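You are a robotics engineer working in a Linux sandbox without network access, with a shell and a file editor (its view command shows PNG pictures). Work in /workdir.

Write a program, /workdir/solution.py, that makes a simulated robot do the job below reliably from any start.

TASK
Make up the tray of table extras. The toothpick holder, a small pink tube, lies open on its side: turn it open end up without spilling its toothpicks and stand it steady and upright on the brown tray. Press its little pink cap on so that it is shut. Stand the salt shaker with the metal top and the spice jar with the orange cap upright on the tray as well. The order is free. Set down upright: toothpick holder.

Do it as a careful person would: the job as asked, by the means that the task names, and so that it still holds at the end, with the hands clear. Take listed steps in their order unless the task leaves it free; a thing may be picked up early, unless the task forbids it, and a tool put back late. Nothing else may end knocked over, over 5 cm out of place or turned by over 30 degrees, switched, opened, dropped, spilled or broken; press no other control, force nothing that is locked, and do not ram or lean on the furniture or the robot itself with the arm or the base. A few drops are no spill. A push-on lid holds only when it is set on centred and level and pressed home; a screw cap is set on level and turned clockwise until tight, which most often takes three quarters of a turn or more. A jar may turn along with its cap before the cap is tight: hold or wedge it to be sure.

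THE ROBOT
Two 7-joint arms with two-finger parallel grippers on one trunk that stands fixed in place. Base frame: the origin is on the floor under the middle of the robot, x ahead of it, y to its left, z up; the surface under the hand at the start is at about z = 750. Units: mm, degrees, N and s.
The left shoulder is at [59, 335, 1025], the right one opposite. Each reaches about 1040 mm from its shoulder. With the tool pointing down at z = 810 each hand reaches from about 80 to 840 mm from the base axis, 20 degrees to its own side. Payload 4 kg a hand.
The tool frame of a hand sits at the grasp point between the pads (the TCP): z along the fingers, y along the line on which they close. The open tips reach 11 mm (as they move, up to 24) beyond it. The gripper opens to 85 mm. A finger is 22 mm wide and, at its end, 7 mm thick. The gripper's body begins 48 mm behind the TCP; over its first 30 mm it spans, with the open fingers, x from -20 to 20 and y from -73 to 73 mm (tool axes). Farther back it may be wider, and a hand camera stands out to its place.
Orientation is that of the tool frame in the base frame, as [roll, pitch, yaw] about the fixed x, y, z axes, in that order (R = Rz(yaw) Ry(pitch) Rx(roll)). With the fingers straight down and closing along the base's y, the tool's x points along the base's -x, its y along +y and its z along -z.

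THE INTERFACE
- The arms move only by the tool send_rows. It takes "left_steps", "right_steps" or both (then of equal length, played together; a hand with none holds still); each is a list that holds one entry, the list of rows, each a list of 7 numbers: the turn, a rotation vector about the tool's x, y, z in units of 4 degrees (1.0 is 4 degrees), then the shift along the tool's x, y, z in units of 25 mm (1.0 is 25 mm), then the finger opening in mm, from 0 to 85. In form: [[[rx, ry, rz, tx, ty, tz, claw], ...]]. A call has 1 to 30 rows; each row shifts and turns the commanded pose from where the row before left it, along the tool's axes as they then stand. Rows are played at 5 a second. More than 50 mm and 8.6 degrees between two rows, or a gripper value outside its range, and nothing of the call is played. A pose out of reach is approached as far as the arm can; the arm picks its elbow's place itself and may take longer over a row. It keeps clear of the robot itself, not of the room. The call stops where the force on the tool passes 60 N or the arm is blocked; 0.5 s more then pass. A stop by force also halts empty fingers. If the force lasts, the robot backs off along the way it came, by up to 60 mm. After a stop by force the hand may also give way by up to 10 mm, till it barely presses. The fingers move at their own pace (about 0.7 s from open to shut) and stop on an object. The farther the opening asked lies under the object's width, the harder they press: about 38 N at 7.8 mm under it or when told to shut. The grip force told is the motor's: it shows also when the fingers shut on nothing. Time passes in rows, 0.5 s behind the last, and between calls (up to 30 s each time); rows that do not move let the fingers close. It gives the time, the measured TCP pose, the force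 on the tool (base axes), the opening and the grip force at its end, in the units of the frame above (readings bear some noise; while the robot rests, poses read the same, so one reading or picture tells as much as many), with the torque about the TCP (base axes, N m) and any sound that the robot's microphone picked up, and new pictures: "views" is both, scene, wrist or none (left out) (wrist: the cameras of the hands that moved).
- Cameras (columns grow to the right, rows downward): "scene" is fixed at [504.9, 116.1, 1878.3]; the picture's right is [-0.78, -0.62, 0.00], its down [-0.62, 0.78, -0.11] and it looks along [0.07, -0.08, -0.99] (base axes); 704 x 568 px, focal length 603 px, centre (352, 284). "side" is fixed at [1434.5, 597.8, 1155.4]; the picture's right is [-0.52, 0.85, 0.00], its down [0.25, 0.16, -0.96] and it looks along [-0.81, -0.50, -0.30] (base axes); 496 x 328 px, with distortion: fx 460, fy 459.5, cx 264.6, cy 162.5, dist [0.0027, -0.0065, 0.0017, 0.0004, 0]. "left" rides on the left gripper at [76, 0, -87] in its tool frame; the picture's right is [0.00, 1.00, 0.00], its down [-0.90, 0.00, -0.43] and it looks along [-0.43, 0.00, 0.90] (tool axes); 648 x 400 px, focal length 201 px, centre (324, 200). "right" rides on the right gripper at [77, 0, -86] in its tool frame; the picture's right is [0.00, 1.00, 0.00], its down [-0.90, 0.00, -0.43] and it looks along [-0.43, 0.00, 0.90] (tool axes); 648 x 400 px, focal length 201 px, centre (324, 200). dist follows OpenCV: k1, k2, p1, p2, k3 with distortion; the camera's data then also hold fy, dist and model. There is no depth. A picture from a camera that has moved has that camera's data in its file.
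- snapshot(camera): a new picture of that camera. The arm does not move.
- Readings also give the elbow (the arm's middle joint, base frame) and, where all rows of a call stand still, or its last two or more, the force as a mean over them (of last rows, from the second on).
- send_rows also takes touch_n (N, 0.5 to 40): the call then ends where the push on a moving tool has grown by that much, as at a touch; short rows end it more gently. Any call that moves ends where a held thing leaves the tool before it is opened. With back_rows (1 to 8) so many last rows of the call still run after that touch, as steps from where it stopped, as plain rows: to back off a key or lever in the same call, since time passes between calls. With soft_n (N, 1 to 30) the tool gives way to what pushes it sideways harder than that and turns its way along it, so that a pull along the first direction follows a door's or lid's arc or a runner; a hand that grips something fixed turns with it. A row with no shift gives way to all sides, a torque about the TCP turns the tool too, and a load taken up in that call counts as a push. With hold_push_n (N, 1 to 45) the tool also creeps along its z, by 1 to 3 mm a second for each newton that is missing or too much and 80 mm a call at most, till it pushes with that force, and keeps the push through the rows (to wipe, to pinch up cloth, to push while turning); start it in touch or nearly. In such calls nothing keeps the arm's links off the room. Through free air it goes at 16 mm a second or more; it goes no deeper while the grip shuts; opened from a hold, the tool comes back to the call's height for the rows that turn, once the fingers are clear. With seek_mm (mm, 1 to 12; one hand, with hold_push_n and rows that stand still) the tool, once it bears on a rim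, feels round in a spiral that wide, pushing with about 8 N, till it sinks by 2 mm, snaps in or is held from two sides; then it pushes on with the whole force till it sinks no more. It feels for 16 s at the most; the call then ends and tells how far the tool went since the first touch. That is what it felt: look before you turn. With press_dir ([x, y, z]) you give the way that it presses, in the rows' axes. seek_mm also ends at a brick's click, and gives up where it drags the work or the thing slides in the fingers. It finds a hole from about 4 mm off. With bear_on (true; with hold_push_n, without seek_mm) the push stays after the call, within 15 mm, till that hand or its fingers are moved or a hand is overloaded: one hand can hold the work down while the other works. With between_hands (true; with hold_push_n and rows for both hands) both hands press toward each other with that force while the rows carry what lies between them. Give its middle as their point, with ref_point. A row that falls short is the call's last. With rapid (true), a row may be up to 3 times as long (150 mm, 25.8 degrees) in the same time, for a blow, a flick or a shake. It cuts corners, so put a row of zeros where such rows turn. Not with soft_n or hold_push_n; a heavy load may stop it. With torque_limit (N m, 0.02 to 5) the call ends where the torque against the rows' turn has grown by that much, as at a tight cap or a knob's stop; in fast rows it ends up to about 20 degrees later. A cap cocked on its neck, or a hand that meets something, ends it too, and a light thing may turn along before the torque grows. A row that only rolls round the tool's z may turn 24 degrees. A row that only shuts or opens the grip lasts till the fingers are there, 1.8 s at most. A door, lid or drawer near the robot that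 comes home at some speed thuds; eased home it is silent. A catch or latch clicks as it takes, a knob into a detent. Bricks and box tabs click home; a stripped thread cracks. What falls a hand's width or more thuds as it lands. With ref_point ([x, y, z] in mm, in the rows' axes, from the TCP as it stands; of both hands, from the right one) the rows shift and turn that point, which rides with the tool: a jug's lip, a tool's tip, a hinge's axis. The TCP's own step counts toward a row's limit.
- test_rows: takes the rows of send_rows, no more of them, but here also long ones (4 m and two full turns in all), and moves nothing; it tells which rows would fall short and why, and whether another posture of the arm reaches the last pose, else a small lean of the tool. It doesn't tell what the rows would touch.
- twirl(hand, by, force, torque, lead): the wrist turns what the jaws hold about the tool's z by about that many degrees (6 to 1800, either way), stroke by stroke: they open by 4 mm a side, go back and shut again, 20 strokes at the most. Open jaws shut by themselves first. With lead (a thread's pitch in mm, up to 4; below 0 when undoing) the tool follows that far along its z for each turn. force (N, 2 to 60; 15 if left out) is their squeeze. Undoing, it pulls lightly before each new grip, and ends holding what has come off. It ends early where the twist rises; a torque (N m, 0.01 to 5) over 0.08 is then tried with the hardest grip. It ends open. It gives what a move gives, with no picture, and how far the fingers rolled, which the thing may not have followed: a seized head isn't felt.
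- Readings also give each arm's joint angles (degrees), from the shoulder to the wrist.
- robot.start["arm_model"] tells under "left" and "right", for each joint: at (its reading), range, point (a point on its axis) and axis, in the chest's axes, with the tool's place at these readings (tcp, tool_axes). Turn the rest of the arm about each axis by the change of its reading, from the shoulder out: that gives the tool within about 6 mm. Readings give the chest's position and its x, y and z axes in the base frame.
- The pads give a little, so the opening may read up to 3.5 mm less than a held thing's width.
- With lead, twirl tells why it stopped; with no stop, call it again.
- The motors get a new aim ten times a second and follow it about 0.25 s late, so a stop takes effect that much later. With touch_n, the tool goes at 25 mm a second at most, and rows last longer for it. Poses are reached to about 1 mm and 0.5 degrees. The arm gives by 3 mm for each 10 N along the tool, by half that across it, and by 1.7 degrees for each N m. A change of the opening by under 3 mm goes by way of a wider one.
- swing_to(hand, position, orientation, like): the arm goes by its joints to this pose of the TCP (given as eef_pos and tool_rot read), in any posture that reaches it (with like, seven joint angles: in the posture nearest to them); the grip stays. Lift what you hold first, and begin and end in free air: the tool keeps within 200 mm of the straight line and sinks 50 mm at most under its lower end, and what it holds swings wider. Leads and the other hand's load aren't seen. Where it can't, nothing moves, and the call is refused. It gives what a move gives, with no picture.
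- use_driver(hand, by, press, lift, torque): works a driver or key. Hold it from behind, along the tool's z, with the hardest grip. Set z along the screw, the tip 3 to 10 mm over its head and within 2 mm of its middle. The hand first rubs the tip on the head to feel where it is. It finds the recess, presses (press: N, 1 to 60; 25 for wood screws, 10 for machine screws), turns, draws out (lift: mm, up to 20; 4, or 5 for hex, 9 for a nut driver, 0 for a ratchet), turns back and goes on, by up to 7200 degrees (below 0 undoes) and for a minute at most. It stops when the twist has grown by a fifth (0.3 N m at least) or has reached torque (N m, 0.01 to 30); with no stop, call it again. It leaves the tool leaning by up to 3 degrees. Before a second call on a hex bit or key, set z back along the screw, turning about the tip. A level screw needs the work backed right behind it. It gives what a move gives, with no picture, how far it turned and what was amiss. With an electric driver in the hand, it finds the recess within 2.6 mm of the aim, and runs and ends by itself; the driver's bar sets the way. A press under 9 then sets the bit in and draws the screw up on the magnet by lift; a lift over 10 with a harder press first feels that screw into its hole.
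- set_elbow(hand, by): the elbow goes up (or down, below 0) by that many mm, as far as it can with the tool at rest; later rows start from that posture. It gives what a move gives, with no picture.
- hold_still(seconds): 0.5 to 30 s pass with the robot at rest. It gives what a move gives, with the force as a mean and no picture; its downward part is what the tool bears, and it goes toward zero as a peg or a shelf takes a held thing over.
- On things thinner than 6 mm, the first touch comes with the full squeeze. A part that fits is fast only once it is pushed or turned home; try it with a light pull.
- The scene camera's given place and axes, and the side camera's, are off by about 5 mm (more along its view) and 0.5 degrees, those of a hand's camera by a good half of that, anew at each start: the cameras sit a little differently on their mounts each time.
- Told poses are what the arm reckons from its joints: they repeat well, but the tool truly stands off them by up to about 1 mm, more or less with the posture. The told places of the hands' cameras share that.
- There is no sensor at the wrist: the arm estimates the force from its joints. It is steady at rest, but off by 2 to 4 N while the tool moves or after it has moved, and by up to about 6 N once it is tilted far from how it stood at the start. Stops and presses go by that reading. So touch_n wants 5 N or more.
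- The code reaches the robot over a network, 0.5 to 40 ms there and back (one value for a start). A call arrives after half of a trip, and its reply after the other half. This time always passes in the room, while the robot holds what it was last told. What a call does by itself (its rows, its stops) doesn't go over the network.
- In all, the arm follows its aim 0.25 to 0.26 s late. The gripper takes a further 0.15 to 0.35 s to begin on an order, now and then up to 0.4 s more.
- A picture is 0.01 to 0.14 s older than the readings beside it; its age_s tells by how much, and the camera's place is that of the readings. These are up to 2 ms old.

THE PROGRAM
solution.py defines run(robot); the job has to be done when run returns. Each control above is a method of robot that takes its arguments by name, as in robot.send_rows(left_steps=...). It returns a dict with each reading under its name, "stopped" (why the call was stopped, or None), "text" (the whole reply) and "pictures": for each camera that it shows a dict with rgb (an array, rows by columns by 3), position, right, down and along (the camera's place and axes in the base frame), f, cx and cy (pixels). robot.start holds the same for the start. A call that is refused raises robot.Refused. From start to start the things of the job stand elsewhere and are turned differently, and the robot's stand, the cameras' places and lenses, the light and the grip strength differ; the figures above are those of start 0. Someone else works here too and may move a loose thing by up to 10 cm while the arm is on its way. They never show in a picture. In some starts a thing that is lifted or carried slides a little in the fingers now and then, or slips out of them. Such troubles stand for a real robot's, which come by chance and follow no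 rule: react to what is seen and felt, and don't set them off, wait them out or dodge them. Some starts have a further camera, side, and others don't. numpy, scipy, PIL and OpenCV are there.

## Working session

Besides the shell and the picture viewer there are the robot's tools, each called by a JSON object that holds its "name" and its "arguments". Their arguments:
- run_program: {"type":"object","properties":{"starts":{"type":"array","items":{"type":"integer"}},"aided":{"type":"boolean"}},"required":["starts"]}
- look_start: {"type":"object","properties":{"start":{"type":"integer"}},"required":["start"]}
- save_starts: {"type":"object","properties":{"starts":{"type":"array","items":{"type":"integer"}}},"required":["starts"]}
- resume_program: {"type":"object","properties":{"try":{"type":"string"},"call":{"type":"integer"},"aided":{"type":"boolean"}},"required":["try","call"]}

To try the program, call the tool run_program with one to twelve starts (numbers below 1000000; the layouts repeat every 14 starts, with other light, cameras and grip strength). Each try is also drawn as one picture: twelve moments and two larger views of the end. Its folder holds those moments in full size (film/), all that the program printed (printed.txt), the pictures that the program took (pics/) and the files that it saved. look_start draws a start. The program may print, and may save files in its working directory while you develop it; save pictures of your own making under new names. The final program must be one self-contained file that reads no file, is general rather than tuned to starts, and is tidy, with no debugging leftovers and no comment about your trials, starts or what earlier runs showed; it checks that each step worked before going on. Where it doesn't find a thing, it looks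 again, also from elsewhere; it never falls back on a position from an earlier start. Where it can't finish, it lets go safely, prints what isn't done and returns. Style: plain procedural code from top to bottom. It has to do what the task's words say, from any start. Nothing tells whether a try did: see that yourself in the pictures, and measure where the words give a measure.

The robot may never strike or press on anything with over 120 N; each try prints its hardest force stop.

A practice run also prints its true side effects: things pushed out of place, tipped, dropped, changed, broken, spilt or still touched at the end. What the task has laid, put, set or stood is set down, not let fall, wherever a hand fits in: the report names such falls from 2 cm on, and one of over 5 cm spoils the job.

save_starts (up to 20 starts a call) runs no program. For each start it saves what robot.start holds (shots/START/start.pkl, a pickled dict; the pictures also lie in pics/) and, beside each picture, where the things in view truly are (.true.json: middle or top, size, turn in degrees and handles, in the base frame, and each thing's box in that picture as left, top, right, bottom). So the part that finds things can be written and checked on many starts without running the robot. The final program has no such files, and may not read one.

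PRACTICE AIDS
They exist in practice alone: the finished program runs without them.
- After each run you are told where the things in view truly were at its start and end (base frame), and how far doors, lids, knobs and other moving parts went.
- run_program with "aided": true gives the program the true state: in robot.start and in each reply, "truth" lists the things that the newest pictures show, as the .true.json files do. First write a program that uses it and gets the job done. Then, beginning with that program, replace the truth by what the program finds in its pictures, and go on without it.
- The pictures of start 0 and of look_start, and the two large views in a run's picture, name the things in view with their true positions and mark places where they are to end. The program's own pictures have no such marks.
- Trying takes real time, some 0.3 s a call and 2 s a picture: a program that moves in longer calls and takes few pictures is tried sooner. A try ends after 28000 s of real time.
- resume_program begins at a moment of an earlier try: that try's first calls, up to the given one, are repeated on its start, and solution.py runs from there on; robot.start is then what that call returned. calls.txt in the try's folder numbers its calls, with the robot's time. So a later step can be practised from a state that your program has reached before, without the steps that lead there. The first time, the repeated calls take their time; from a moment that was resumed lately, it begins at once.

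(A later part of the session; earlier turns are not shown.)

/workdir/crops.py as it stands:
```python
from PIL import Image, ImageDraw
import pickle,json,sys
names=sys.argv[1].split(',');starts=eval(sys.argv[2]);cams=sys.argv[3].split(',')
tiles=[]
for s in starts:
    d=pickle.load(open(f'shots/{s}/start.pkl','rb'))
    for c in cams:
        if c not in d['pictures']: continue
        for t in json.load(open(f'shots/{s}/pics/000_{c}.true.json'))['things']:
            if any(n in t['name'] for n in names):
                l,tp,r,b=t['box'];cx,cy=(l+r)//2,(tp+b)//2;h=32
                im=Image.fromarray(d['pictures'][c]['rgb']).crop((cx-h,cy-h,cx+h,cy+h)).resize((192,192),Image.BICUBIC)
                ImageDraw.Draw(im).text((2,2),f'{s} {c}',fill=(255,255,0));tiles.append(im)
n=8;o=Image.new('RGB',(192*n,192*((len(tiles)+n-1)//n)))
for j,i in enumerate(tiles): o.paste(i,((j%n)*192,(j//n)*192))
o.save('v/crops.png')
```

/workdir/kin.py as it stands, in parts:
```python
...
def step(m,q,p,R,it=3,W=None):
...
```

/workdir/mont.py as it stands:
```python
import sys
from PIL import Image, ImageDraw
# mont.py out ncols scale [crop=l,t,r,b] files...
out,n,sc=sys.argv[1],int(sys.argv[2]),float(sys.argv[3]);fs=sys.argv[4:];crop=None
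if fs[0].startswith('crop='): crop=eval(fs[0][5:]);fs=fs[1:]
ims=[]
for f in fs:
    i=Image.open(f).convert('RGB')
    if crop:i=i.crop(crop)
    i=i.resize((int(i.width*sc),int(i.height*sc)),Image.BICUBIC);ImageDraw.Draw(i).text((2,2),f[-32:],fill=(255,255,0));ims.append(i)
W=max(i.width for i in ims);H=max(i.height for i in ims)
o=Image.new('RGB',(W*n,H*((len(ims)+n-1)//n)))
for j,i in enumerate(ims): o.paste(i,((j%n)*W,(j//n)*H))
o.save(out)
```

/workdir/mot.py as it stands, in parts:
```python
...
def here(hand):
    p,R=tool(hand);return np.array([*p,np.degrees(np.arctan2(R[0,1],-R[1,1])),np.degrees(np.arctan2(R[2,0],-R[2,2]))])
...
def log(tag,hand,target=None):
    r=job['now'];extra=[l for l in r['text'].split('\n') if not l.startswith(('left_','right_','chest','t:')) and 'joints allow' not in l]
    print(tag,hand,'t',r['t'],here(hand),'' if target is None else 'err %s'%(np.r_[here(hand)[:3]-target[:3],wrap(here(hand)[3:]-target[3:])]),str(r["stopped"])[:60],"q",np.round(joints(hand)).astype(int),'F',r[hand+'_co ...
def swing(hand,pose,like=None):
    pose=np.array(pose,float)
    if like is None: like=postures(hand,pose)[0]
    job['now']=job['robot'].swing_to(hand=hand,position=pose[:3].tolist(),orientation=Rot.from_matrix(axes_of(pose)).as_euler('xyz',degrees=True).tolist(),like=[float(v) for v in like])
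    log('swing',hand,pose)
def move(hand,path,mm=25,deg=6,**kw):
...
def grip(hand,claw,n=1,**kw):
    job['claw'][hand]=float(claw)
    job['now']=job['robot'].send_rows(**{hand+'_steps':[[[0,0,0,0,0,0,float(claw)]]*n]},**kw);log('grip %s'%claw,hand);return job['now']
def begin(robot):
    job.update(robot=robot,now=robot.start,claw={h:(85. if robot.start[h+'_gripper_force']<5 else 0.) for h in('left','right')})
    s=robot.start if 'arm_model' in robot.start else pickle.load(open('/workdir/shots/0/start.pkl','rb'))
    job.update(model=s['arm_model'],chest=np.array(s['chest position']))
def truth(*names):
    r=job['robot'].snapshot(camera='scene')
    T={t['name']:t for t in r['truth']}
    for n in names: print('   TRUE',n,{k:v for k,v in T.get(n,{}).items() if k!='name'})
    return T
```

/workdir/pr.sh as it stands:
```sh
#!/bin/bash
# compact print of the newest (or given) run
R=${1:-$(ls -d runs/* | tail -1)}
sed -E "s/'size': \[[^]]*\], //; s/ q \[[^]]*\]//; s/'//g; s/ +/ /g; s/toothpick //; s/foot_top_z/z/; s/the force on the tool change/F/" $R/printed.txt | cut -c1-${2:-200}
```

```bash
cd /workdir
python3 - <<'E'
import pickle,glob,numpy as np
from collections import Counter
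C=Counter();Z=[]
for f in glob.glob('/workdir/shots/*/start.pkl'):
    d=pickle.load(open(f,'rb'))
    for c,p in d['pictures'].items():
        C[(c,p['rgb'].shape,p.get('model'),round(p['f'],-1) if c!='side' else 0)]+=1
    Z.append([*d['pictures']['scene']['position'],d['left_eef_pos'][2],d['right_eef_pos'][2],d['left_joint angles'][6],d['right_joint angles'][6]])
print(C);print(np.min(Z,0),np.max(Z,0))
E
cat > e5.py <<'E'
def run(robot):
    begin(robot);T={t['name']:t for t in robot.start['truth']}
    for h in('left','right'): a=here(h);a[2]=1100;move(h,a)
    for n,hz in(('salt shaker',54),('spice jar',64)):
        c=np.array(T[n]['centre'][:2]);h='left' if c[1]>0 else 'right';sh=np.array([59,335 if h=='left' else -335])
        d=np.linalg.norm(c-sh);y=np.degrees(np.arctan2(*(c-sh)[::-1]));lean=float(np.degrees(np.arcsin(np.clip((d-680)/309,0,.87))));hd=(c-sh)/d
        p=c-hd*50*np.sin(np.radians(lean));grip(h,65)
        try: swing(h,[*(p-hd*30*(lean>0)),1080,y,lean])
        except Exception as e: print(repr(e));continue
        move(h,[*p,895,y,lean],views='wrist')
        move(h,[*(c+p)/2,(895+750+hz)/2,y,lean],views='wrist')
        move(h,[*c,750+hz,y,lean],views='wrist',touch_n=10)
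        grip(h,0,views='wrist');move(h,[*(c-hd*20),750+hz+35,y,lean],views='wrist');truth(n)
        move(h,[*c,750+hz+5,y,lean]);move(h,[*c,750+hz-5,y,lean],mm=1.5,touch_n=6);grip(h,65);move(h,[[*p,895,y,lean],[*(p-hd*200*(lean>0)),1080,y,lean]]);truth(n)
E
cat mot.py e5.py > solution.py
```

```text
Counter({('right', (400, 648, 3), None, 200.0): 60, ('left', (400, 648, 3), None, 200.0): 60, ('side', (328, 496, 3), 'radial', 0): 60, ('scene', (568, 704, 3), None, 610.0): 4, ('scene', (568, 704, 3), None, 510.0): 4, ('scene', (568, 704, 3), None, 780.0): 4, ('scene', (568, 704, 3), None, 520.0): 3, ('scene', (568, 704, 3), None, 580.0): 3, ('scene', (568, 704, 3), None, 490.0): 3, ('scene', (568, 704, 3), None, 550.0): 3, ('scene', (568, 704, 3), None, 660.0): 3, ('scene', (568, 704, 3), None, 530.0): 3, ('scene', (568, 704, 3), None, 540.0): 3, ('scene', (568, 704, 3), None, 480.0): 3, ('scene', (568, 704, 3), None, 600.0): 3, ('scene', (568, 704, 3), None, 760.0): 2, ('scene', (568, 704, 3), None, 650.0): 2, ('scene', (568, 704, 3), None, 570.0): 2, ('scene', (568, 704, 3), None, 590.0): 2, ('scene', (568, 704, 3), None, 500.0): 2, ('scene', (568, 704, 3), None, 680.0): 2, ('scene', (568, 704, 3), None, 690.0): 2, ('scene', (568, 704, 3), None, 450.0): 1, ('scene', (568, 704, 3), None, 720.0): 1, ('scene', (568, 704, 3), None, 620.0): 1, ('scene', (568, 704, 3), None, 470.0): 1, ('scene', (568, 704, 3), None, 630.0): 1, ('scene', (568, 704, 3), None, 700.0): 1, ('scene', (568, 704, 3), None, 560.0): 1})
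[  59.1 -423.2 1751.5  982.3  979.1 -155.   134.7] [ 940.4  561.5 2204.5 1087.6 1087.2  163.3  149.6]
```

{"name": "run_program", "arguments": {"starts": [0,7], "aided": true}}

```text
start 0: the program ran to its end; ended at 59 s after 28 calls; force stops 0; side effects: none; picture: runs/009_start0/film.png
truly, at the start (base frame, mm): toothpick holder middle [479.0, -161.0, 764.0], turned -45.0 degrees; canteen tray middle [606.0, 224.0, 761.0], turned 90.0 degrees; salt shaker middle [888.0, -100.0, 794.0], turned -84.0 degrees; spice jar middle [1013.0, 260.0, 800.0], turned 6.0 degrees; holder cap middle [660.0, -140.0, 755.0], turned -90.0 degrees; curry plate middle [496.0, -317.0, 764.0], turned -50.0 degrees; jug lid middle [682.0, -402.0, 970.0], turned 28.0 degrees; water jug middle [660.0, -414.0, 859.0], turned 28.0 degrees; chicken scrap middle [830.0, -232.0, 765.0], turned -117.0 degrees; chicken bone middle [845.0, -239.0, 766.0], turned -142.0 degrees; chicken scrap middle [851.0, -259.0, 767.0], turned -70.0 degrees; flatbread piece middle [865.0, -242.0, 758.0]; chicken scrap middle [872.0, -245.0, 765.0], turned -105.0 degrees; yoghurt plate middle [496.0, -505.0, 764.0], turned -15.0 degrees; tumbler middle [730.0, 495.0, 796.0], turned -90.0 degrees; bread plate middle [875.0, -255.0, 764.0], turned -80.0 degrees
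truly, at the end (base frame, mm): toothpick holder middle [479.0, -161.0, 764.0], turned -45.0 degrees; canteen tray middle [606.0, 224.0, 761.0], turned 90.0 degrees; salt shaker middle [888.0, -100.0, 794.0], turned -84.0 degrees; spice jar middle [1013.0, 260.0, 800.0], turned 6.0 degrees; jug lid middle [682.0, -402.0, 970.0], turned 28.0 degrees; holder cap middle [660.0, -140.0, 755.0], turned -90.0 degrees; lid middle [1013.0, 260.0, 844.0], turned 6.0 degrees; water jug middle [660.0, -414.0, 859.0], turned 28.0 degrees; mug middle [865.0, 475.0, 797.0], turned 110.0 degrees; chicken scrap middle [830.0, -232.0, 765.0], turned -117.0 degrees; chicken bone middle [845.0, -239.0, 766.0], turned -142.0 degrees; tumbler middle [730.0, 495.0, 796.0], turned -90.0 degrees; chicken scrap middle [851.0, -259.0, 767.0], turned -70.0 degrees; chicken scrap middle [872.0, -245.0, 765.0], turned -105.0 degrees; flatbread piece middle [865.0, -242.0, 758.0]; bread plate middle [875.0, -255.0, 764.0], turned -80.0 degrees
3] F [1.8, -1.1, 4.6] w 38.3 38.1 []
grip 65 right t 24.9 [888.   -99.9  804.5   15.58  35.9 ]  None q [ 10  69 -17  45  26  32 -13] F [1.0, -1.1, 4.4] w 65.1 0.0 []
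move right t 28.7 [ 666.9  -163.   1080.4    15.62   36.1 ] err [-0.4  -0.44  0.4  -0.2   0.09] None q [ -3  23 -26  85  19  39 -14] F [1.9, -1.0, 3.3] w 65.1 0.0 []
   TRUE salt shaker {'centre': [888.0, -100.0, 794.0], 'size': [42.0, 42.0, 88.0], 'yaw': -84.0, 'tilt': 0, 'foot_top_z': [750.0, 838.0]}
grip 65 left t 30.1 [ 491.3  231.8 1100.1  180.     0.1]  None q [-13  22 -40  74  14  89 155] F [2.6, -0.5, 1.1] w 65.1 0.1 []
swing left t 40.6 [ 939.5   265.5  1081.     -4.46   60.6 ] err [-0.23 -0.26  1.    0.03  0.14] None q [ -4  48 -19  57  37  17 -25] F [-1.6, -1.4, 2.5] w 65.1 0.1 []
move left t 43.5 [969.3  263.7  893.6   -4.47  60.3 ] err [-0.33  0.29 -1.4   0.03 -0.16] None q [  5  63   3  59  33  -3 -35] F [-0.2, 0.0, 2.4] w 65.1 0.0 []
move left t 44.5 [991.   262.8  855.    -4.37  60.5 ] err [-0.32  1.1   0.5   0.12  0.04] None q [  4  70   1  51  34  -2 -34] F [0.8, -1.2, 4.6] w 65.1 0.1 []
move left t 47.0 [1013.5   259.8   813.3    -4.37   60.5 ] err [ 0.5  -0.2  -0.7   0.12  0.04] None q [  3  78  -2  41  35   1 -32] F [0.7, -1.4, 1.1] w 65.1 0.1 []
grip 0 left t 49.1 [1013.4   259.9   813.4    -4.46   60.5 ]  None q [  3  78  -2  41  35   1 -32] F [-0.6, -1.8, 1.6] w 41.6 36.6 []
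move left t 50.0 [992.   261.2  845.3   -4.57  59.9 ] err [-1.06 -0.37 -3.7  -0.07 -0.56] None q [  4  71   1  50  33  -1 -33] F [3.0, -1.8, 1.3] w 41.6 37.4 []
   TRUE spice jar {'centre': [992.0, 262.0, 832.0], 'size': [43.0, 43.0, 100.0], 'yaw': 6.0, 'tilt': 1, 'foot_top_z': [782.0, 883.0]}
move left t 51.1 [1014.    260.    823.2    -4.59   61.1 ] err [ 1.    0.    4.2  -0.09  0.64] None q [  3  77  -2  42  34   1 -32] F [0.2, -0.6, 1.5] w 41.6 36.9 []
move left t 53.8 [1013.6   260.3   813.5    -4.67   60.4 ] err [ 0.6   0.3   4.5  -0.18 -0.06] stopped in row 10 (left hand): the force on the tool changed q [  3  78  -3  41  35   1 -31] F [1.1, -1.0, 3.2] w 41.6 37.6 []
grip 65 left t 55.1 [1013.6   260.3   813.4    -4.67   60.4 ]  None q [  3  78  -3  41  35   1 -31] F [-0.4, -1.3, 1.8] w 65.1 0.0 []
move left t 58.7 [ 770.4   277.8  1079.2    -4.59   60.4 ] err [ 0.15 -1.28 -0.8  -0.09 -0.06] None q [  6  25   4  98  30  -4 -30] F [0.0, 1.4, 1.3] w 65.1 0.1 []
   TRUE spice jar {'centre': [1013.0, 260.0, 800.0], 'size': [43.0, 43.0, 100.0], 'yaw': 6.0, 'tilt': 0, 'foot_top_z': [750.0, 850.0]}

start 7: the program ran to its end; ended at 50 s after 28 calls; force stops 0; side effects: none; picture: runs/009_start7/film.png
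truly, at the start (base frame, mm): toothpick holder middle [821.0, 111.0, 764.0], turned 135.0 degrees; canteen tray middle [704.0, -191.0, 761.0], turned 6.0 degrees; salt shaker middle [214.0, 102.0, 794.0], turned -143.0 degrees; spice jar middle [327.0, -37.0, 800.0], turned 64.0 degrees; jug lid middle [617.0, 353.0, 970.0], turned -152.0 degrees; water jug middle [640.0, 364.0, 859.0], turned -152.0 degrees; chicken scrap middle [449.0, 209.0, 767.0], turned 110.0 degrees; lid middle [327.0, -37.0, 844.0], turned 64.0 degrees; chicken bone middle [455.0, 189.0, 766.0], turned 38.0 degrees; chicken scrap middle [470.0, 182.0, 765.0], turned 63.0 degrees; chicken scrap middle [428.0, 195.0, 765.0], turned 75.0 degrees; bread plate middle [425.0, 205.0, 764.0], turned 100.0 degrees; serving spoon middle [383.0, 207.0, 780.0], turned 56.0 degrees; flatbread piece middle [435.0, 192.0, 758.0]; jug lid middle [549.0, 520.0, 997.0], turned -178.0 degrees; potato piece middle [373.0, 397.0, 777.0], turned 52.0 degrees
truly, at the end (base frame, mm): toothpick holder middle [821.0, 111.0, 764.0], turned 135.0 degrees; canteen tray middle [704.0, -191.0, 761.0], turned 6.0 degrees; salt shaker middle [213.0, 102.0, 794.0], turned -142.0 degrees; spice jar middle [328.0, -38.0, 800.0], turned 65.0 degrees; lid middle [328.0, -38.0, 844.0], turned 65.0 degrees; serving spoon middle [383.0, 207.0, 780.0], turned 56.0 degrees; chicken scrap middle [428.0, 195.0, 765.0], turned 75.0 degrees; bread plate middle [425.0, 205.0, 764.0], turned 100.0 degrees; flatbread piece middle [435.0, 192.0, 758.0]; chicken bone middle [455.0, 189.0, 766.0], turned 38.0 degrees; chicken scrap middle [449.0, 209.0, 767.0], turned 110.0 degrees; chicken scrap middle [470.0, 182.0, 765.0], turned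 63.0 degrees; food tub middle [351.0, 395.0, 788.0], turned 129.0 degrees
n row 6 (left hand): the force on the tool changed  q [ 28  29 -36 135  39  26 -40] F [-0.3, 2.5, 1.4] w 38.8 25.6 []
grip 65 left t 22.6 [213.9 101.8 804.9 -56.5  -0.2]  None q [ 28  29 -35 135  39  26 -40] F [-0.2, 1.7, 0.6] w 65.6 0.1 []
move left t 25.6 [ 212.9  102.6 1079.2  -56.     0.4] err [-1.1   0.6  -0.8   0.37  0.4 ] None q [ -7  -7 -54 104  -6  80  10] F [0.2, 0.2, -2.6] w 65.6 0.0 []
   TRUE salt shaker {'centre': [213.0, 102.0, 794.0], 'size': [42.0, 42.0, 88.0], 'yaw': -142.0, 'tilt': 0, 'foot_top_z': [750.0, 838.0]}
grip 65 right t 26.9 [ 496.9 -218.4 1099.8 -179.9    0.1]  None q [-19  28 -57  72  23  92 146] F [1.1, 0.1, 1.2] w 65.2 0.0 []
swing right t 35.3 [ 327.4  -37.4 1079.8   48.2    0. ] err [ 0.4  -0.4  -0.2   0.17  0.  ] None q [ 21  15 -34  86   8  82  -8] F [-0.5, -1.7, 1.9] w 65.2 0.0 []
move right t 37.4 [326.5 -36.1 895.2  48.2  -0.1] err [-0.5   0.9   0.2   0.17 -0.1 ] None q [ 25  26 -31 108  17  50 -17] F [1.3, -2.0, 3.3] w 65.2 0.1 []
move right t 38.3 [326.1 -37.2 853.8  47.8  -0.2] err [-0.9  -0.2  -0.7  -0.23 -0.2 ] None q [ 27  30 -29 111  20  44 -20] F [1.3, -0.5, 1.8] w 65.2 0.1 []
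move right t 40.5 [326.9 -36.6 814.8  47.8   0. ] err [-0.1   0.4   0.8  -0.23  0.  ] None q [ 29  34 -26 114  23  37 -22] F [0.6, -0.9, 2.2] w 65.2 0.1 []
grip 0 right t 42.4 [327.4 -36.2 815.6  47.7   0.4]  None q [ 30  34 -25 114  24  37 -22] F [2.2, -2.5, 3.2] w 43.6 24.6 []
move right t 43.3 [313.4 -53.  848.3  48.2  -0. ] err [-0.23 -1.13 -0.7   0.17  0.  ] None q [ 26  29 -29 116  20  40 -19] F [1.5, -2.3, 0.3] w 43.6 24.5 []
   TRUE spice jar {'centre': [313.0, -53.0, 833.0], 'size': [43.0, 43.0, 100.0], 'yaw': 65.0, 'tilt': 1, 'foot_top_z': [782.0, 883.0]}
move right t 44.2 [326.7 -36.1 817.8  48.3  -0.1] err [-0.3   0.9  -1.2   0.27 -0.1 ] None q [ 29  34 -26 113  23  38 -21] F [1.1, -2.1, -0.3] w 43.6 24.9 []
move right t 45.8 [327.8 -36.8 815.8  48.2   0. ] err [0.8  0.2  6.8  0.17 0.  ] stopped in row 6 (right hand): the force on the tool changed q [ 30  34 -25 113  24  37 -22] F [0.5, -0.6, 1.5] w 43.6 24.7 []
grip 65 right t 47.1 [327.9 -36.8 815.7  48.2   0. ]  None q [ 30  34 -25 113  24  37 -22] F [1.0, -0.2, 1.2] w 64.8 0.1 []
move right t 50.0 [ 326.8  -37.7 1079.6   47.7    0.2] err [-0.2  -0.7  -0.4  -0.33  0.2 ] None q [ 22  14 -34  86   8  82  -8] F [2.1, -3.0, 1.7] w 64.8 0.0 []
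   TRUE spice jar {'centre': [328.0, -38.0, 800.0], 'size': [43.0, 43.0, 100.0], 'yaw': 65.0, 'tilt': 0, 'foot_top_z': [750.0, 850.0]}
```

```bash
cd /workdir; python3 mont.py v/m.png 5 1.15 "crop=(189,90,459,320)" $(ls runs/009_start0/pics/*right.png | tail -n +2) $(ls runs/009_start0/pics/*left.png | tail -n +2) $(ls runs/009_start7/pics/*left.png | tail -n +2) $(ls runs/009_start7/pics/*right.png | tail -n +2)
```

```text
(no output)
```

View /workdir/v/m.png

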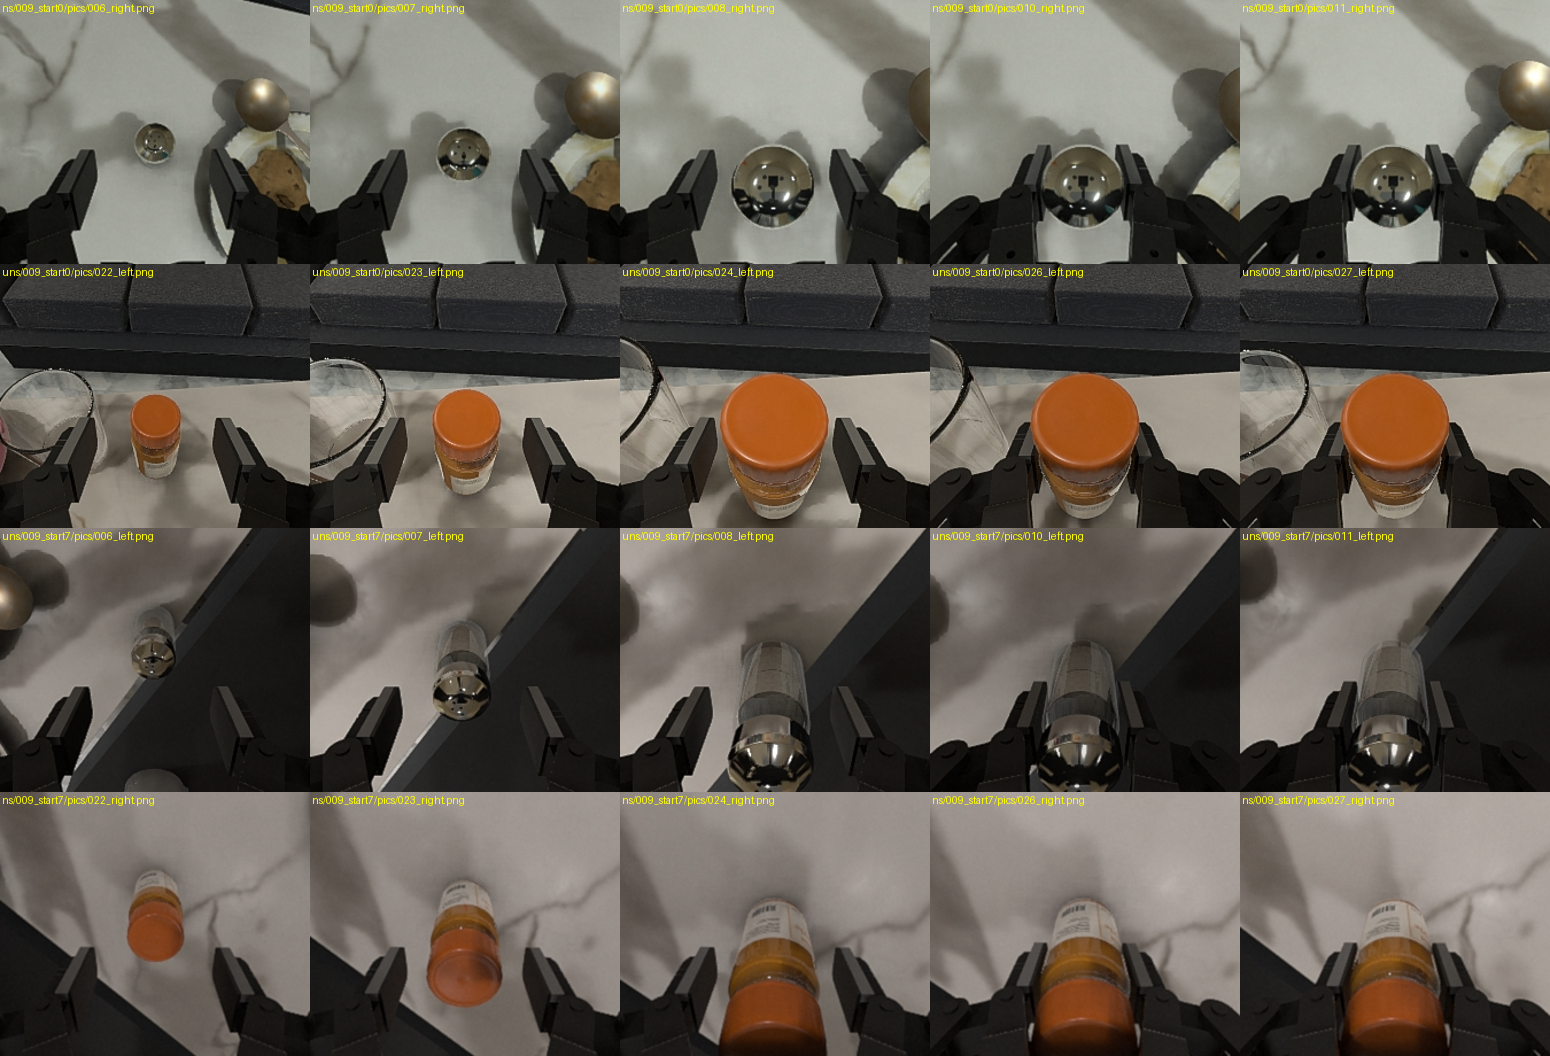

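```bash
cd /workdir; cat > data.py <<'E'
import pickle,json,glob,numpy as np
STARTS=sorted(int(f.split('/')[-1]) for f in glob.glob('/workdir/shots/*'))
def load(s):
    d=pickle.load(open(f'/workdir/shots/{s}/start.pkl','rb'));T={};V={}
    for c in d['pictures']:
        for t in json.load(open(f'/workdir/shots/{s}/pics/000_{c}.true.json'))['things']:
            T.setdefault(t['name'],t);V.setdefault(t['name'],[]).append(c)
    if 'holder cap' not in T: T['holder cap']={'centre':[640.,90,755],'yaw':90}
    return d,T,V
E
cat > t3.py <<'E'
from data import *;import cv2
np.set_printoptions(precision=2,suppress=True,linewidth=170)
def proj(p,X):
    d=np.asarray(X,float)-p['position'];z=d@p['along'];return np.stack([p['cx']+p['f']*(d@p['right'])/z,p['cy']+p['f']*(d@p['down'])/z],-1)
S={}
for s in STARTS:
    d,T,V=load(s);p=d['pictures']['scene'];im=cv2.GaussianBlur(p['rgb'].astype('f4')/255,(0,0),1)
    hsv=cv2.cvtColor(im,cv2.COLOR_RGB2HSV);g=(hsv[...,1]<.3)&(hsv[...,2]>.25);white=np.median(im[g],0)
    hsv=cv2.cvtColor(im/white*.5,cv2.COLOR_RGB2HSV)
    h=np.array(T['toothpick holder']['centre']);sg=1 if h[0]<700 else -1
    def tf(x,y,z):return [h[0]+sg*(x-429),h[1]+sg*(y+161),z]
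    pts={'holder':[*h[:2],776],'cap':[*T['holder cap']['centre'][:2],760],'spice':[*T['spice jar']['centre'][:2],850],'spicebody':[*T['spice jar']['centre'][:2],805],'tray':[*T['canteen tray']['centre'][:2],754],'pinklid':tf(730,-600,1000),'bread':tf(800,-230,765),'curry':tf(900,-460,780),'table':tf(760,80,750),'teal':tf(610,-380,800)}
    S.setdefault('white',[]).append(white/[white[1],1,white[1]])
    for n,X in pts.items():
        u,v=np.round(proj(p,X)).astype(int)
        if 0<=u<704 and 0<=v<568:
            x=hsv[v,u].copy();x[0]=(x[0]+90)%360-90;S.setdefault(n,[]).append(x)
for n,a in S.items(): print(n,len(a),*np.percentile(a,[0,10,25,50,75,90,100],0).T,sep='\n   ')
E
python3 t3.py
```

```text
white
   60
   [0.94 0.99 1.   1.03 1.05 1.07 1.09]
   [0.39 0.44 0.46 0.48 0.5  0.52 0.6 ]
   [0.89 0.9  0.92 0.94 0.96 1.   1.09]
holder
   60
   [-30.74 -28.83 -27.65 -27.08 -26.32 -25.08 247.55]
   [0.03 0.42 0.45 0.48 0.5  0.51 0.52]
   [0.57 0.61 0.68 0.74 0.78 0.8  0.82]
cap
   60
   [-42.91 -28.24 -27.35 -26.62 -25.76 -24.51 -21.54]
   [0.06 0.4  0.46 0.49 0.51 0.52 0.53]
   [0.25 0.62 0.66 0.7  0.75 0.78 0.81]
spice
   60
   [17.6  21.28 22.41 23.75 24.46 24.97 25.44]
   [0.51 0.66 0.73 0.81 0.83 0.86 0.88]
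   [0.26 0.39 0.46 0.49 0.51 0.52 0.57]
spicebody
   60
   [18.   21.35 21.91 23.14 24.28 30.37 32.09]
   [0.56 0.65 0.68 0.72 0.79 0.82 0.87]
   [0.26 0.33 0.36 0.4  0.47 0.5  0.57]
tray
   60
   [16.53 20.84 22.   23.17 24.67 25.91 28.36]
   [0.2  0.24 0.27 0.28 0.3  0.32 0.37]
   [0.19 0.23 0.24 0.27 0.28 0.3  0.32]
bread
   60
   [ 31.78  33.27  33.62  35.06  36.05  37.67 205.51]
   [0.03 0.34 0.4  0.5  0.52 0.55 0.69]
   [0.15 0.24 0.27 0.3  0.33 0.36 0.45]
table
   60
   [-67.37 -24.75  -7.56  14.67  25.75  51.35 221.52]
   [0.01 0.01 0.01 0.02 0.04 0.35 0.48]
   [0.15 0.26 0.35 0.5  0.52 0.53 0.55]
teal
   59
   [ 22.66  42.14  50.57 182.62 185.25 186.74 220.57]
   [0.01 0.03 0.05 0.26 0.38 0.41 0.43]
   [0.21 0.25 0.27 0.29 0.34 0.43 0.66]
curry
   47
   [ 35.92  38.12  38.7   40.41  41.7   44.2  215.04]
   [0.02 0.4  0.78 0.92 0.95 0.96 0.99]
   [0.21 0.29 0.31 0.38 0.41 0.44 0.53]
pinklid
   13
   [-23.08 -21.99 -21.66 -20.32 -17.74 -17.02  45.33]
   [0.16 0.23 0.25 0.26 0.27 0.28 0.28]
   [0.19 0.73 0.74 0.79 0.83 0.86 0.92]
```

```bash
cd /workdir; cat > t4.py <<'E'
# feature study for the salt dome
from data import *;import cv2
from scipy.optimize import minimize
np.set_printoptions(precision=2,suppress=True,linewidth=170)
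def project(p,X):
    d=np.asarray(X,float)-p['position'];z=np.maximum(d@p['along'],1);return np.stack([p['cx']+p['f']*(d@p['right'])/z,p['cy']+p['f']*(d@p['down'])/z],-1)
def white_of(rgb):
    im=rgb.astype('f4')/255;hsv=cv2.cvtColor(im,cv2.COLOR_RGB2HSV);w=np.median(im[(hsv[...,1]<.3)&(hsv[...,2]>.25)],0);return w
def feats(p,white,lo,hi,z=828,mm=1.5):
    X=np.stack(np.meshgrid(np.arange(lo[0],hi[0],mm),np.arange(lo[1],hi[1],mm),[z],indexing='ij'),-1)[:,:,0]
    uv=project(p,X).astype('f4');im=p['rgb'].astype('f4')/255/white*.5
    k=p['f']*mm/(p['position'][2]-z)
    if k>1.1: im=cv2.GaussianBlur(im,(0,0),.45*k)
    v=cv2.remap(im,uv[...,0],uv[...,1],cv2.INTER_LINEAR,borderMode=cv2.BORDER_REPLICATE)
    H,W=im.shape[:2];ok=(uv[...,0]>5)&(uv[...,0]<W-5)&(uv[...,1]>5)&(uv[...,1]<H-5)
    g=np.log(v.mean(2)+.05);gs=cv2.GaussianBlur(g,(0,0),.8)
    gx,gy=np.gradient(gs)
    def sh(a,r,t): return np.roll(a,(-int(round(r/mm*np.cos(t))),-int(round(r/mm*np.sin(t)))),(0,1))
    def disc(a,r):
        n=int(r/mm);K=(np.hypot(*np.mgrid[-n:n+1,-n:n+1])<=r/mm).astype('f4');return cv2.filter2D(a,-1,K/K.sum())
    ang=np.arange(24)*np.pi/12;rim=[];rimo=[];calm=[];step=[]
    mag=cv2.GaussianBlur(np.hypot(gx,gy),(0,0),1.5);inner=disc(g,13);gb=cv2.GaussianBlur(g,(0,0),1.5)
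    for t in ang:
        rad=gx*np.cos(t)+gy*np.sin(t);tan=np.abs(gy*np.cos(t)-gx*np.sin(t))
        rim.append(np.max([sh(np.abs(rad)-tan,r,t) for r in(14.5,16,17.5)],0));rimo.append(np.max([sh(rad-tan,r,t) for r in(14.5,16,17.5)],0))
        calm.append(sh(mag,27,t));step.append(sh(gb,22,t)-inner)
    rim=np.array(rim);calm=np.array(calm);rimo=np.array(rimo)
    fine=np.abs(g-gb);lg=np.log(v+.05)
    spark=cv2.dilate(g-cv2.medianBlur(g.astype('f4'),5),cv2.getStructuringElement(cv2.MORPH_ELLIPSE,(13,13)))
    F=dict(rim=np.clip(rim/.05,0,1).mean(0),rimo=np.clip(rimo/.08,0,1).mean(0),calm=np.clip(calm/.04,0,1).mean(0),fine=np.clip(disc(fine,11)/.06,0,1),spark=np.clip(spark/.5,0,1),step=np.clip(np.array(step)/.3,0,1).mean(0),
      red=np.clip(np.abs(disc(lg[...,0]-lg[...,1],11)-.05)/.15,0,1),yel=np.clip(np.abs(disc(lg[...,1]-lg[...,2],11)-.13)/.2,0,1),dark=np.clip(np.abs(inner-np.log(.3))/.8,0,1))
    return X,F,ok
if __name__=='__main__':
    import os
    A=[];D=[]
    for s in STARTS:
        d,T,V=load(s);p=d['pictures']['scene'];X,F,ok=feats(p,white_of(p['rgb']),(120,-650),(1150,650))
        f=np.stack(list(F.values()),-1);base=cv2.GaussianBlur((F['rim']+F['rimo']+.5*F['fine']).astype('f4'),(0,0),1)*ok
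        pk=np.argwhere((base==cv2.dilate(base,np.ones((11,11))))&(base>.7));c=np.array(T['salt shaker']['centre'][:2])
        dist=np.linalg.norm(X[pk[:,0],pk[:,1],:2]-c,axis=1);ff=f[pk[:,0],pk[:,1]]
        if 'scene' in V['salt shaker'] and dist.min()>18: print('no peak',s)
        D.append((s,ff,dist,X[pk[:,0],pk[:,1],:2],c))
    pickle.dump((list(F),D),open('v/saltf.pkl','wb'))
E
cat > t5.py <<'E'
import pickle,numpy as np
from scipy.optimize import minimize
np.set_printoptions(precision=2,suppress=True,linewidth=170)
N,D=pickle.load(open('v/saltf.pkl','rb'))
P=np.array([f[d.argmin()] for s,f,d,x,c in D if d.min()<18]);Q=np.vstack([f[d>30] for s,f,d,x,c in D])
print(N,len(P),len(Q));print(np.percentile(P,[0,10,50,90,100],0))
def L(w): return 5*np.logaddexp(0,-(P@w[:-1]+w[-1])).sum()+np.logaddexp(0,Q@w[:-1]+w[-1]).sum()+.3*(w[:-1]**2).sum()
w=minimize(L,np.zeros(len(N)+1)).x;print(w)
o=[]
for s,f,d,x,c in D:
    sc=f@w[:-1]+w[-1];j=np.where(d>30,sc,-99).argmax();o.append((round(sc[d.argmin()],1),round(sc[j],1),s,x[j].round(),round(d.min())))
o.sort(key=lambda a:a[0]-a[1]);print(*o[:10],sep='\n');print(np.percentile([a[0] for a in o],[0,10,50]),np.percentile([a[1] for a in o],[50,90,100]),np.percentile([a[4] for a in o],[50,90,100]))
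E
time python3 t4.py; python3 t5.py
```

```text
['rim', 'rimo', 'calm', 'fine', 'spark', 'step', 'red', 'yel', 'dark'] 60 24765
[[0.66 0.25 0.37 0.91 0.58 0.22 0.   0.   0.  ]
 [0.9  0.74 0.4  1.   1.   0.48 0.02 0.02 0.02]
 [0.99 0.96 0.5  1.   1.   0.9  0.07 0.09 0.07]
 [1.   1.   0.68 1.   1.   1.   0.16 0.18 0.21]
 [1.   1.   0.83 1.   1.   1.   0.26 0.45 0.45]]
[ 6.11  6.27 -2.24  0.77  3.91 -3.05 -1.19 -3.1  -3.51 -9.43]
(np.float64(-2.1), np.float64(1.3), 48, array([580., 552.]), 7)
(np.float64(-5.9), np.float64(-3.2), 21, array([ 570., -192.]), 4)
(np.float64(0.6), np.float64(1.2), 77, array([ 597., -606.]), 7)
(np.float64(2.0), np.float64(2.0), 3, array([616., 542.]), 10)
(np.float64(0.9), np.float64(0.8), 43, array([663., 547.]), 10)
(np.float64(1.8), np.float64(0.8), 40, array([ 580., -617.]), 10)
(np.float64(1.4), np.float64(0.2), 82, array([ 582., -611.]), 13)
(np.float64(2.4), np.float64(0.8), 41, array([572., 499.]), 10)
(np.float64(1.3), np.float64(-0.3), 7, array([ 590., -580.]), 4)
(np.float64(2.8), np.float64(1.0), 14, array([716., 542.]), 8)
[-5.9   1.28  2.75] [-0.55  0.81  2.  ] [ 8. 12. 16.]
real	0m37.932s
user	0m28.958s
sys	0m8.374s
```

```bash
cd /workdir; cat > t6.py <<'E'
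from t4 import *
exec(open('t5.py').read().split('o=[]')[0].replace('print','(lambda *a:0)'))
pos=[];neg=[]
for s,f,d,x,c in D:
    sc=f@w[:-1]+w[-1];pos.append((sc[d.argmin()],s,x[d.argmin()]))
    for j in np.argsort(-np.where(d>30,sc,-99))[:2]:neg.append((-sc[j],s,x[j]))
T=[]
for sc,s,x in sorted(pos,key=lambda a:a[0])[:10]+sorted(neg,key=lambda a:a[0])[:20]:
    p=load(s)[0]['pictures']['scene'];X=np.stack(np.meshgrid(np.arange(-45,45,.6)+x[0],np.arange(-45,45,.6)+x[1],[828],indexing='ij'),-1)[:,:,0];uv=project(p,X).astype('f4')
    t=cv2.remap(p['rgb'][...,::-1].copy(),uv[...,0],uv[...,1],cv2.INTER_CUBIC)[:150,:150].copy();cv2.putText(t,f'{s} {sc:.1f}',(2,12),0,.4,(0,255,255));T.append(t)
cv2.imwrite('v/m.png',np.vstack([np.hstack(T[i:i+10]) for i in(0,10,20)]))
E
python3 t6.py
```

```text
Traceback (most recent call last):
  File "/workdir/t6.py", line 2, in <module>
    exec(open('t5.py').read().split('o=[]')[0].replace('print','(lambda *a:0)'))
    ~~~~^^^^^^^^^^^^^^^^^^^^^^^^^^^^^^^^^^^^^^^^^^^^^^^^^^^^^^^^^^^^^^^^^^^^^^^^
  File "<string>", line 3
    np.set_(lambda *a:0)options(precision=2,suppress=True,linewidth=170)
                        ^^^^^^^
SyntaxError: invalid syntax
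```

View /workdir/v/m.png

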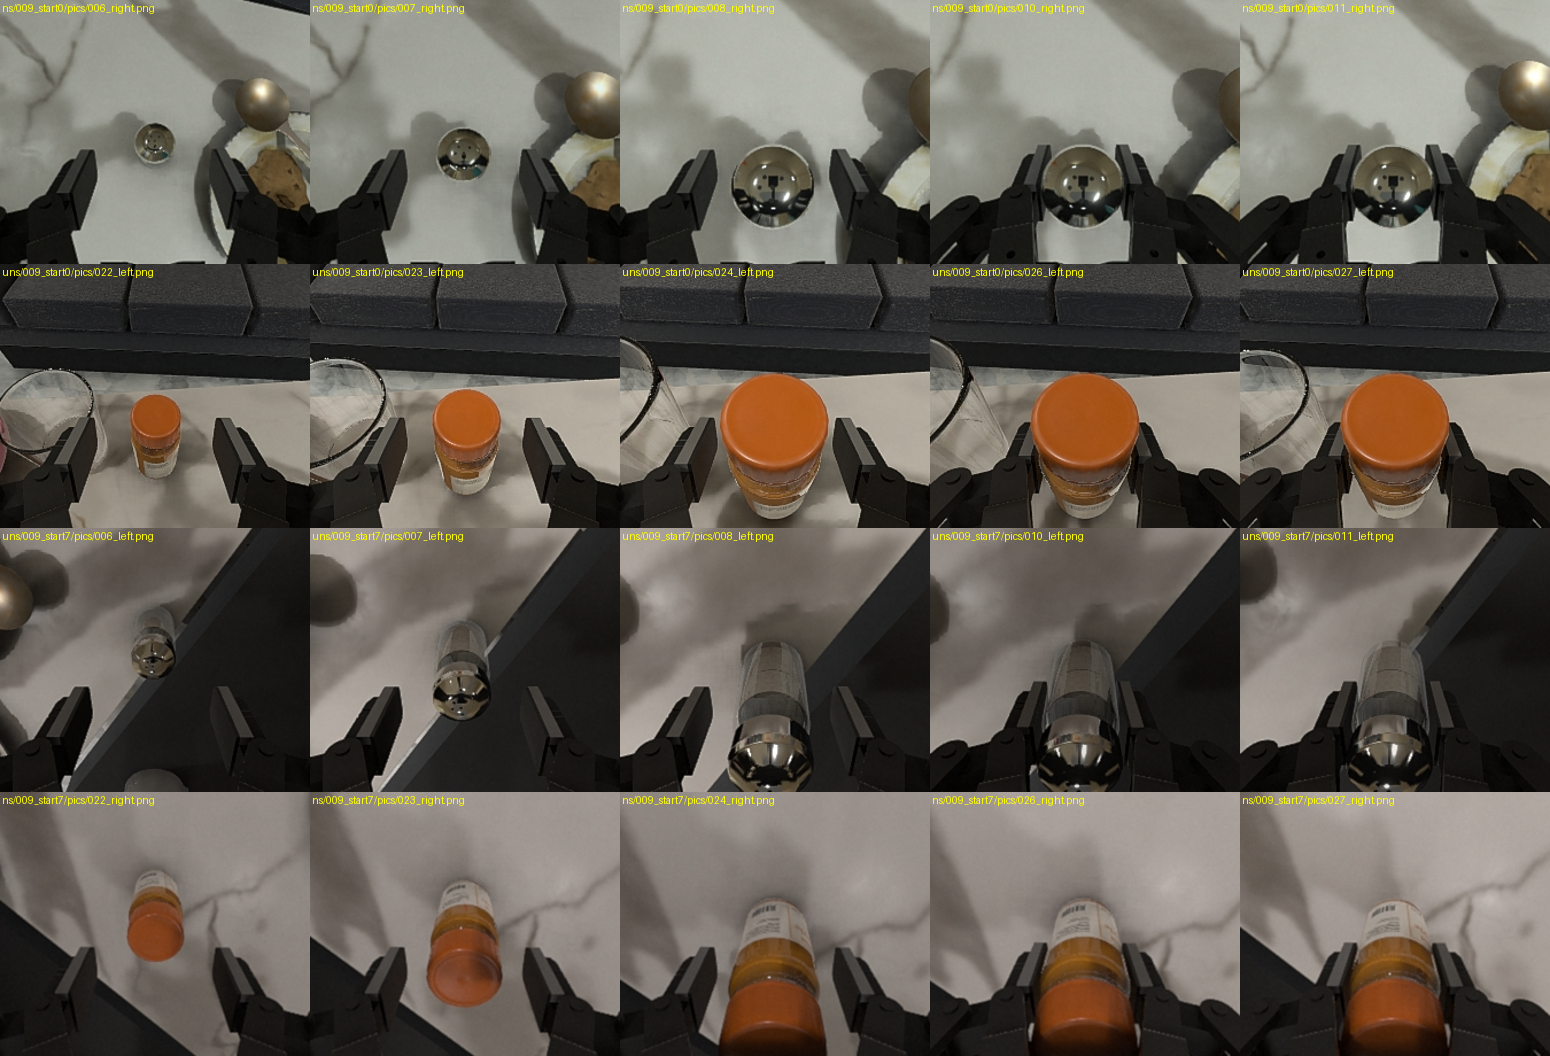

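```bash
cd /workdir; rm v/m.png; sed -i "s/.replace('print','(lambda \*a:0)')/.replace('print(','(lambda *a:0)(')/" t6.py; python3 t6.py
```

```text
(no output)
```

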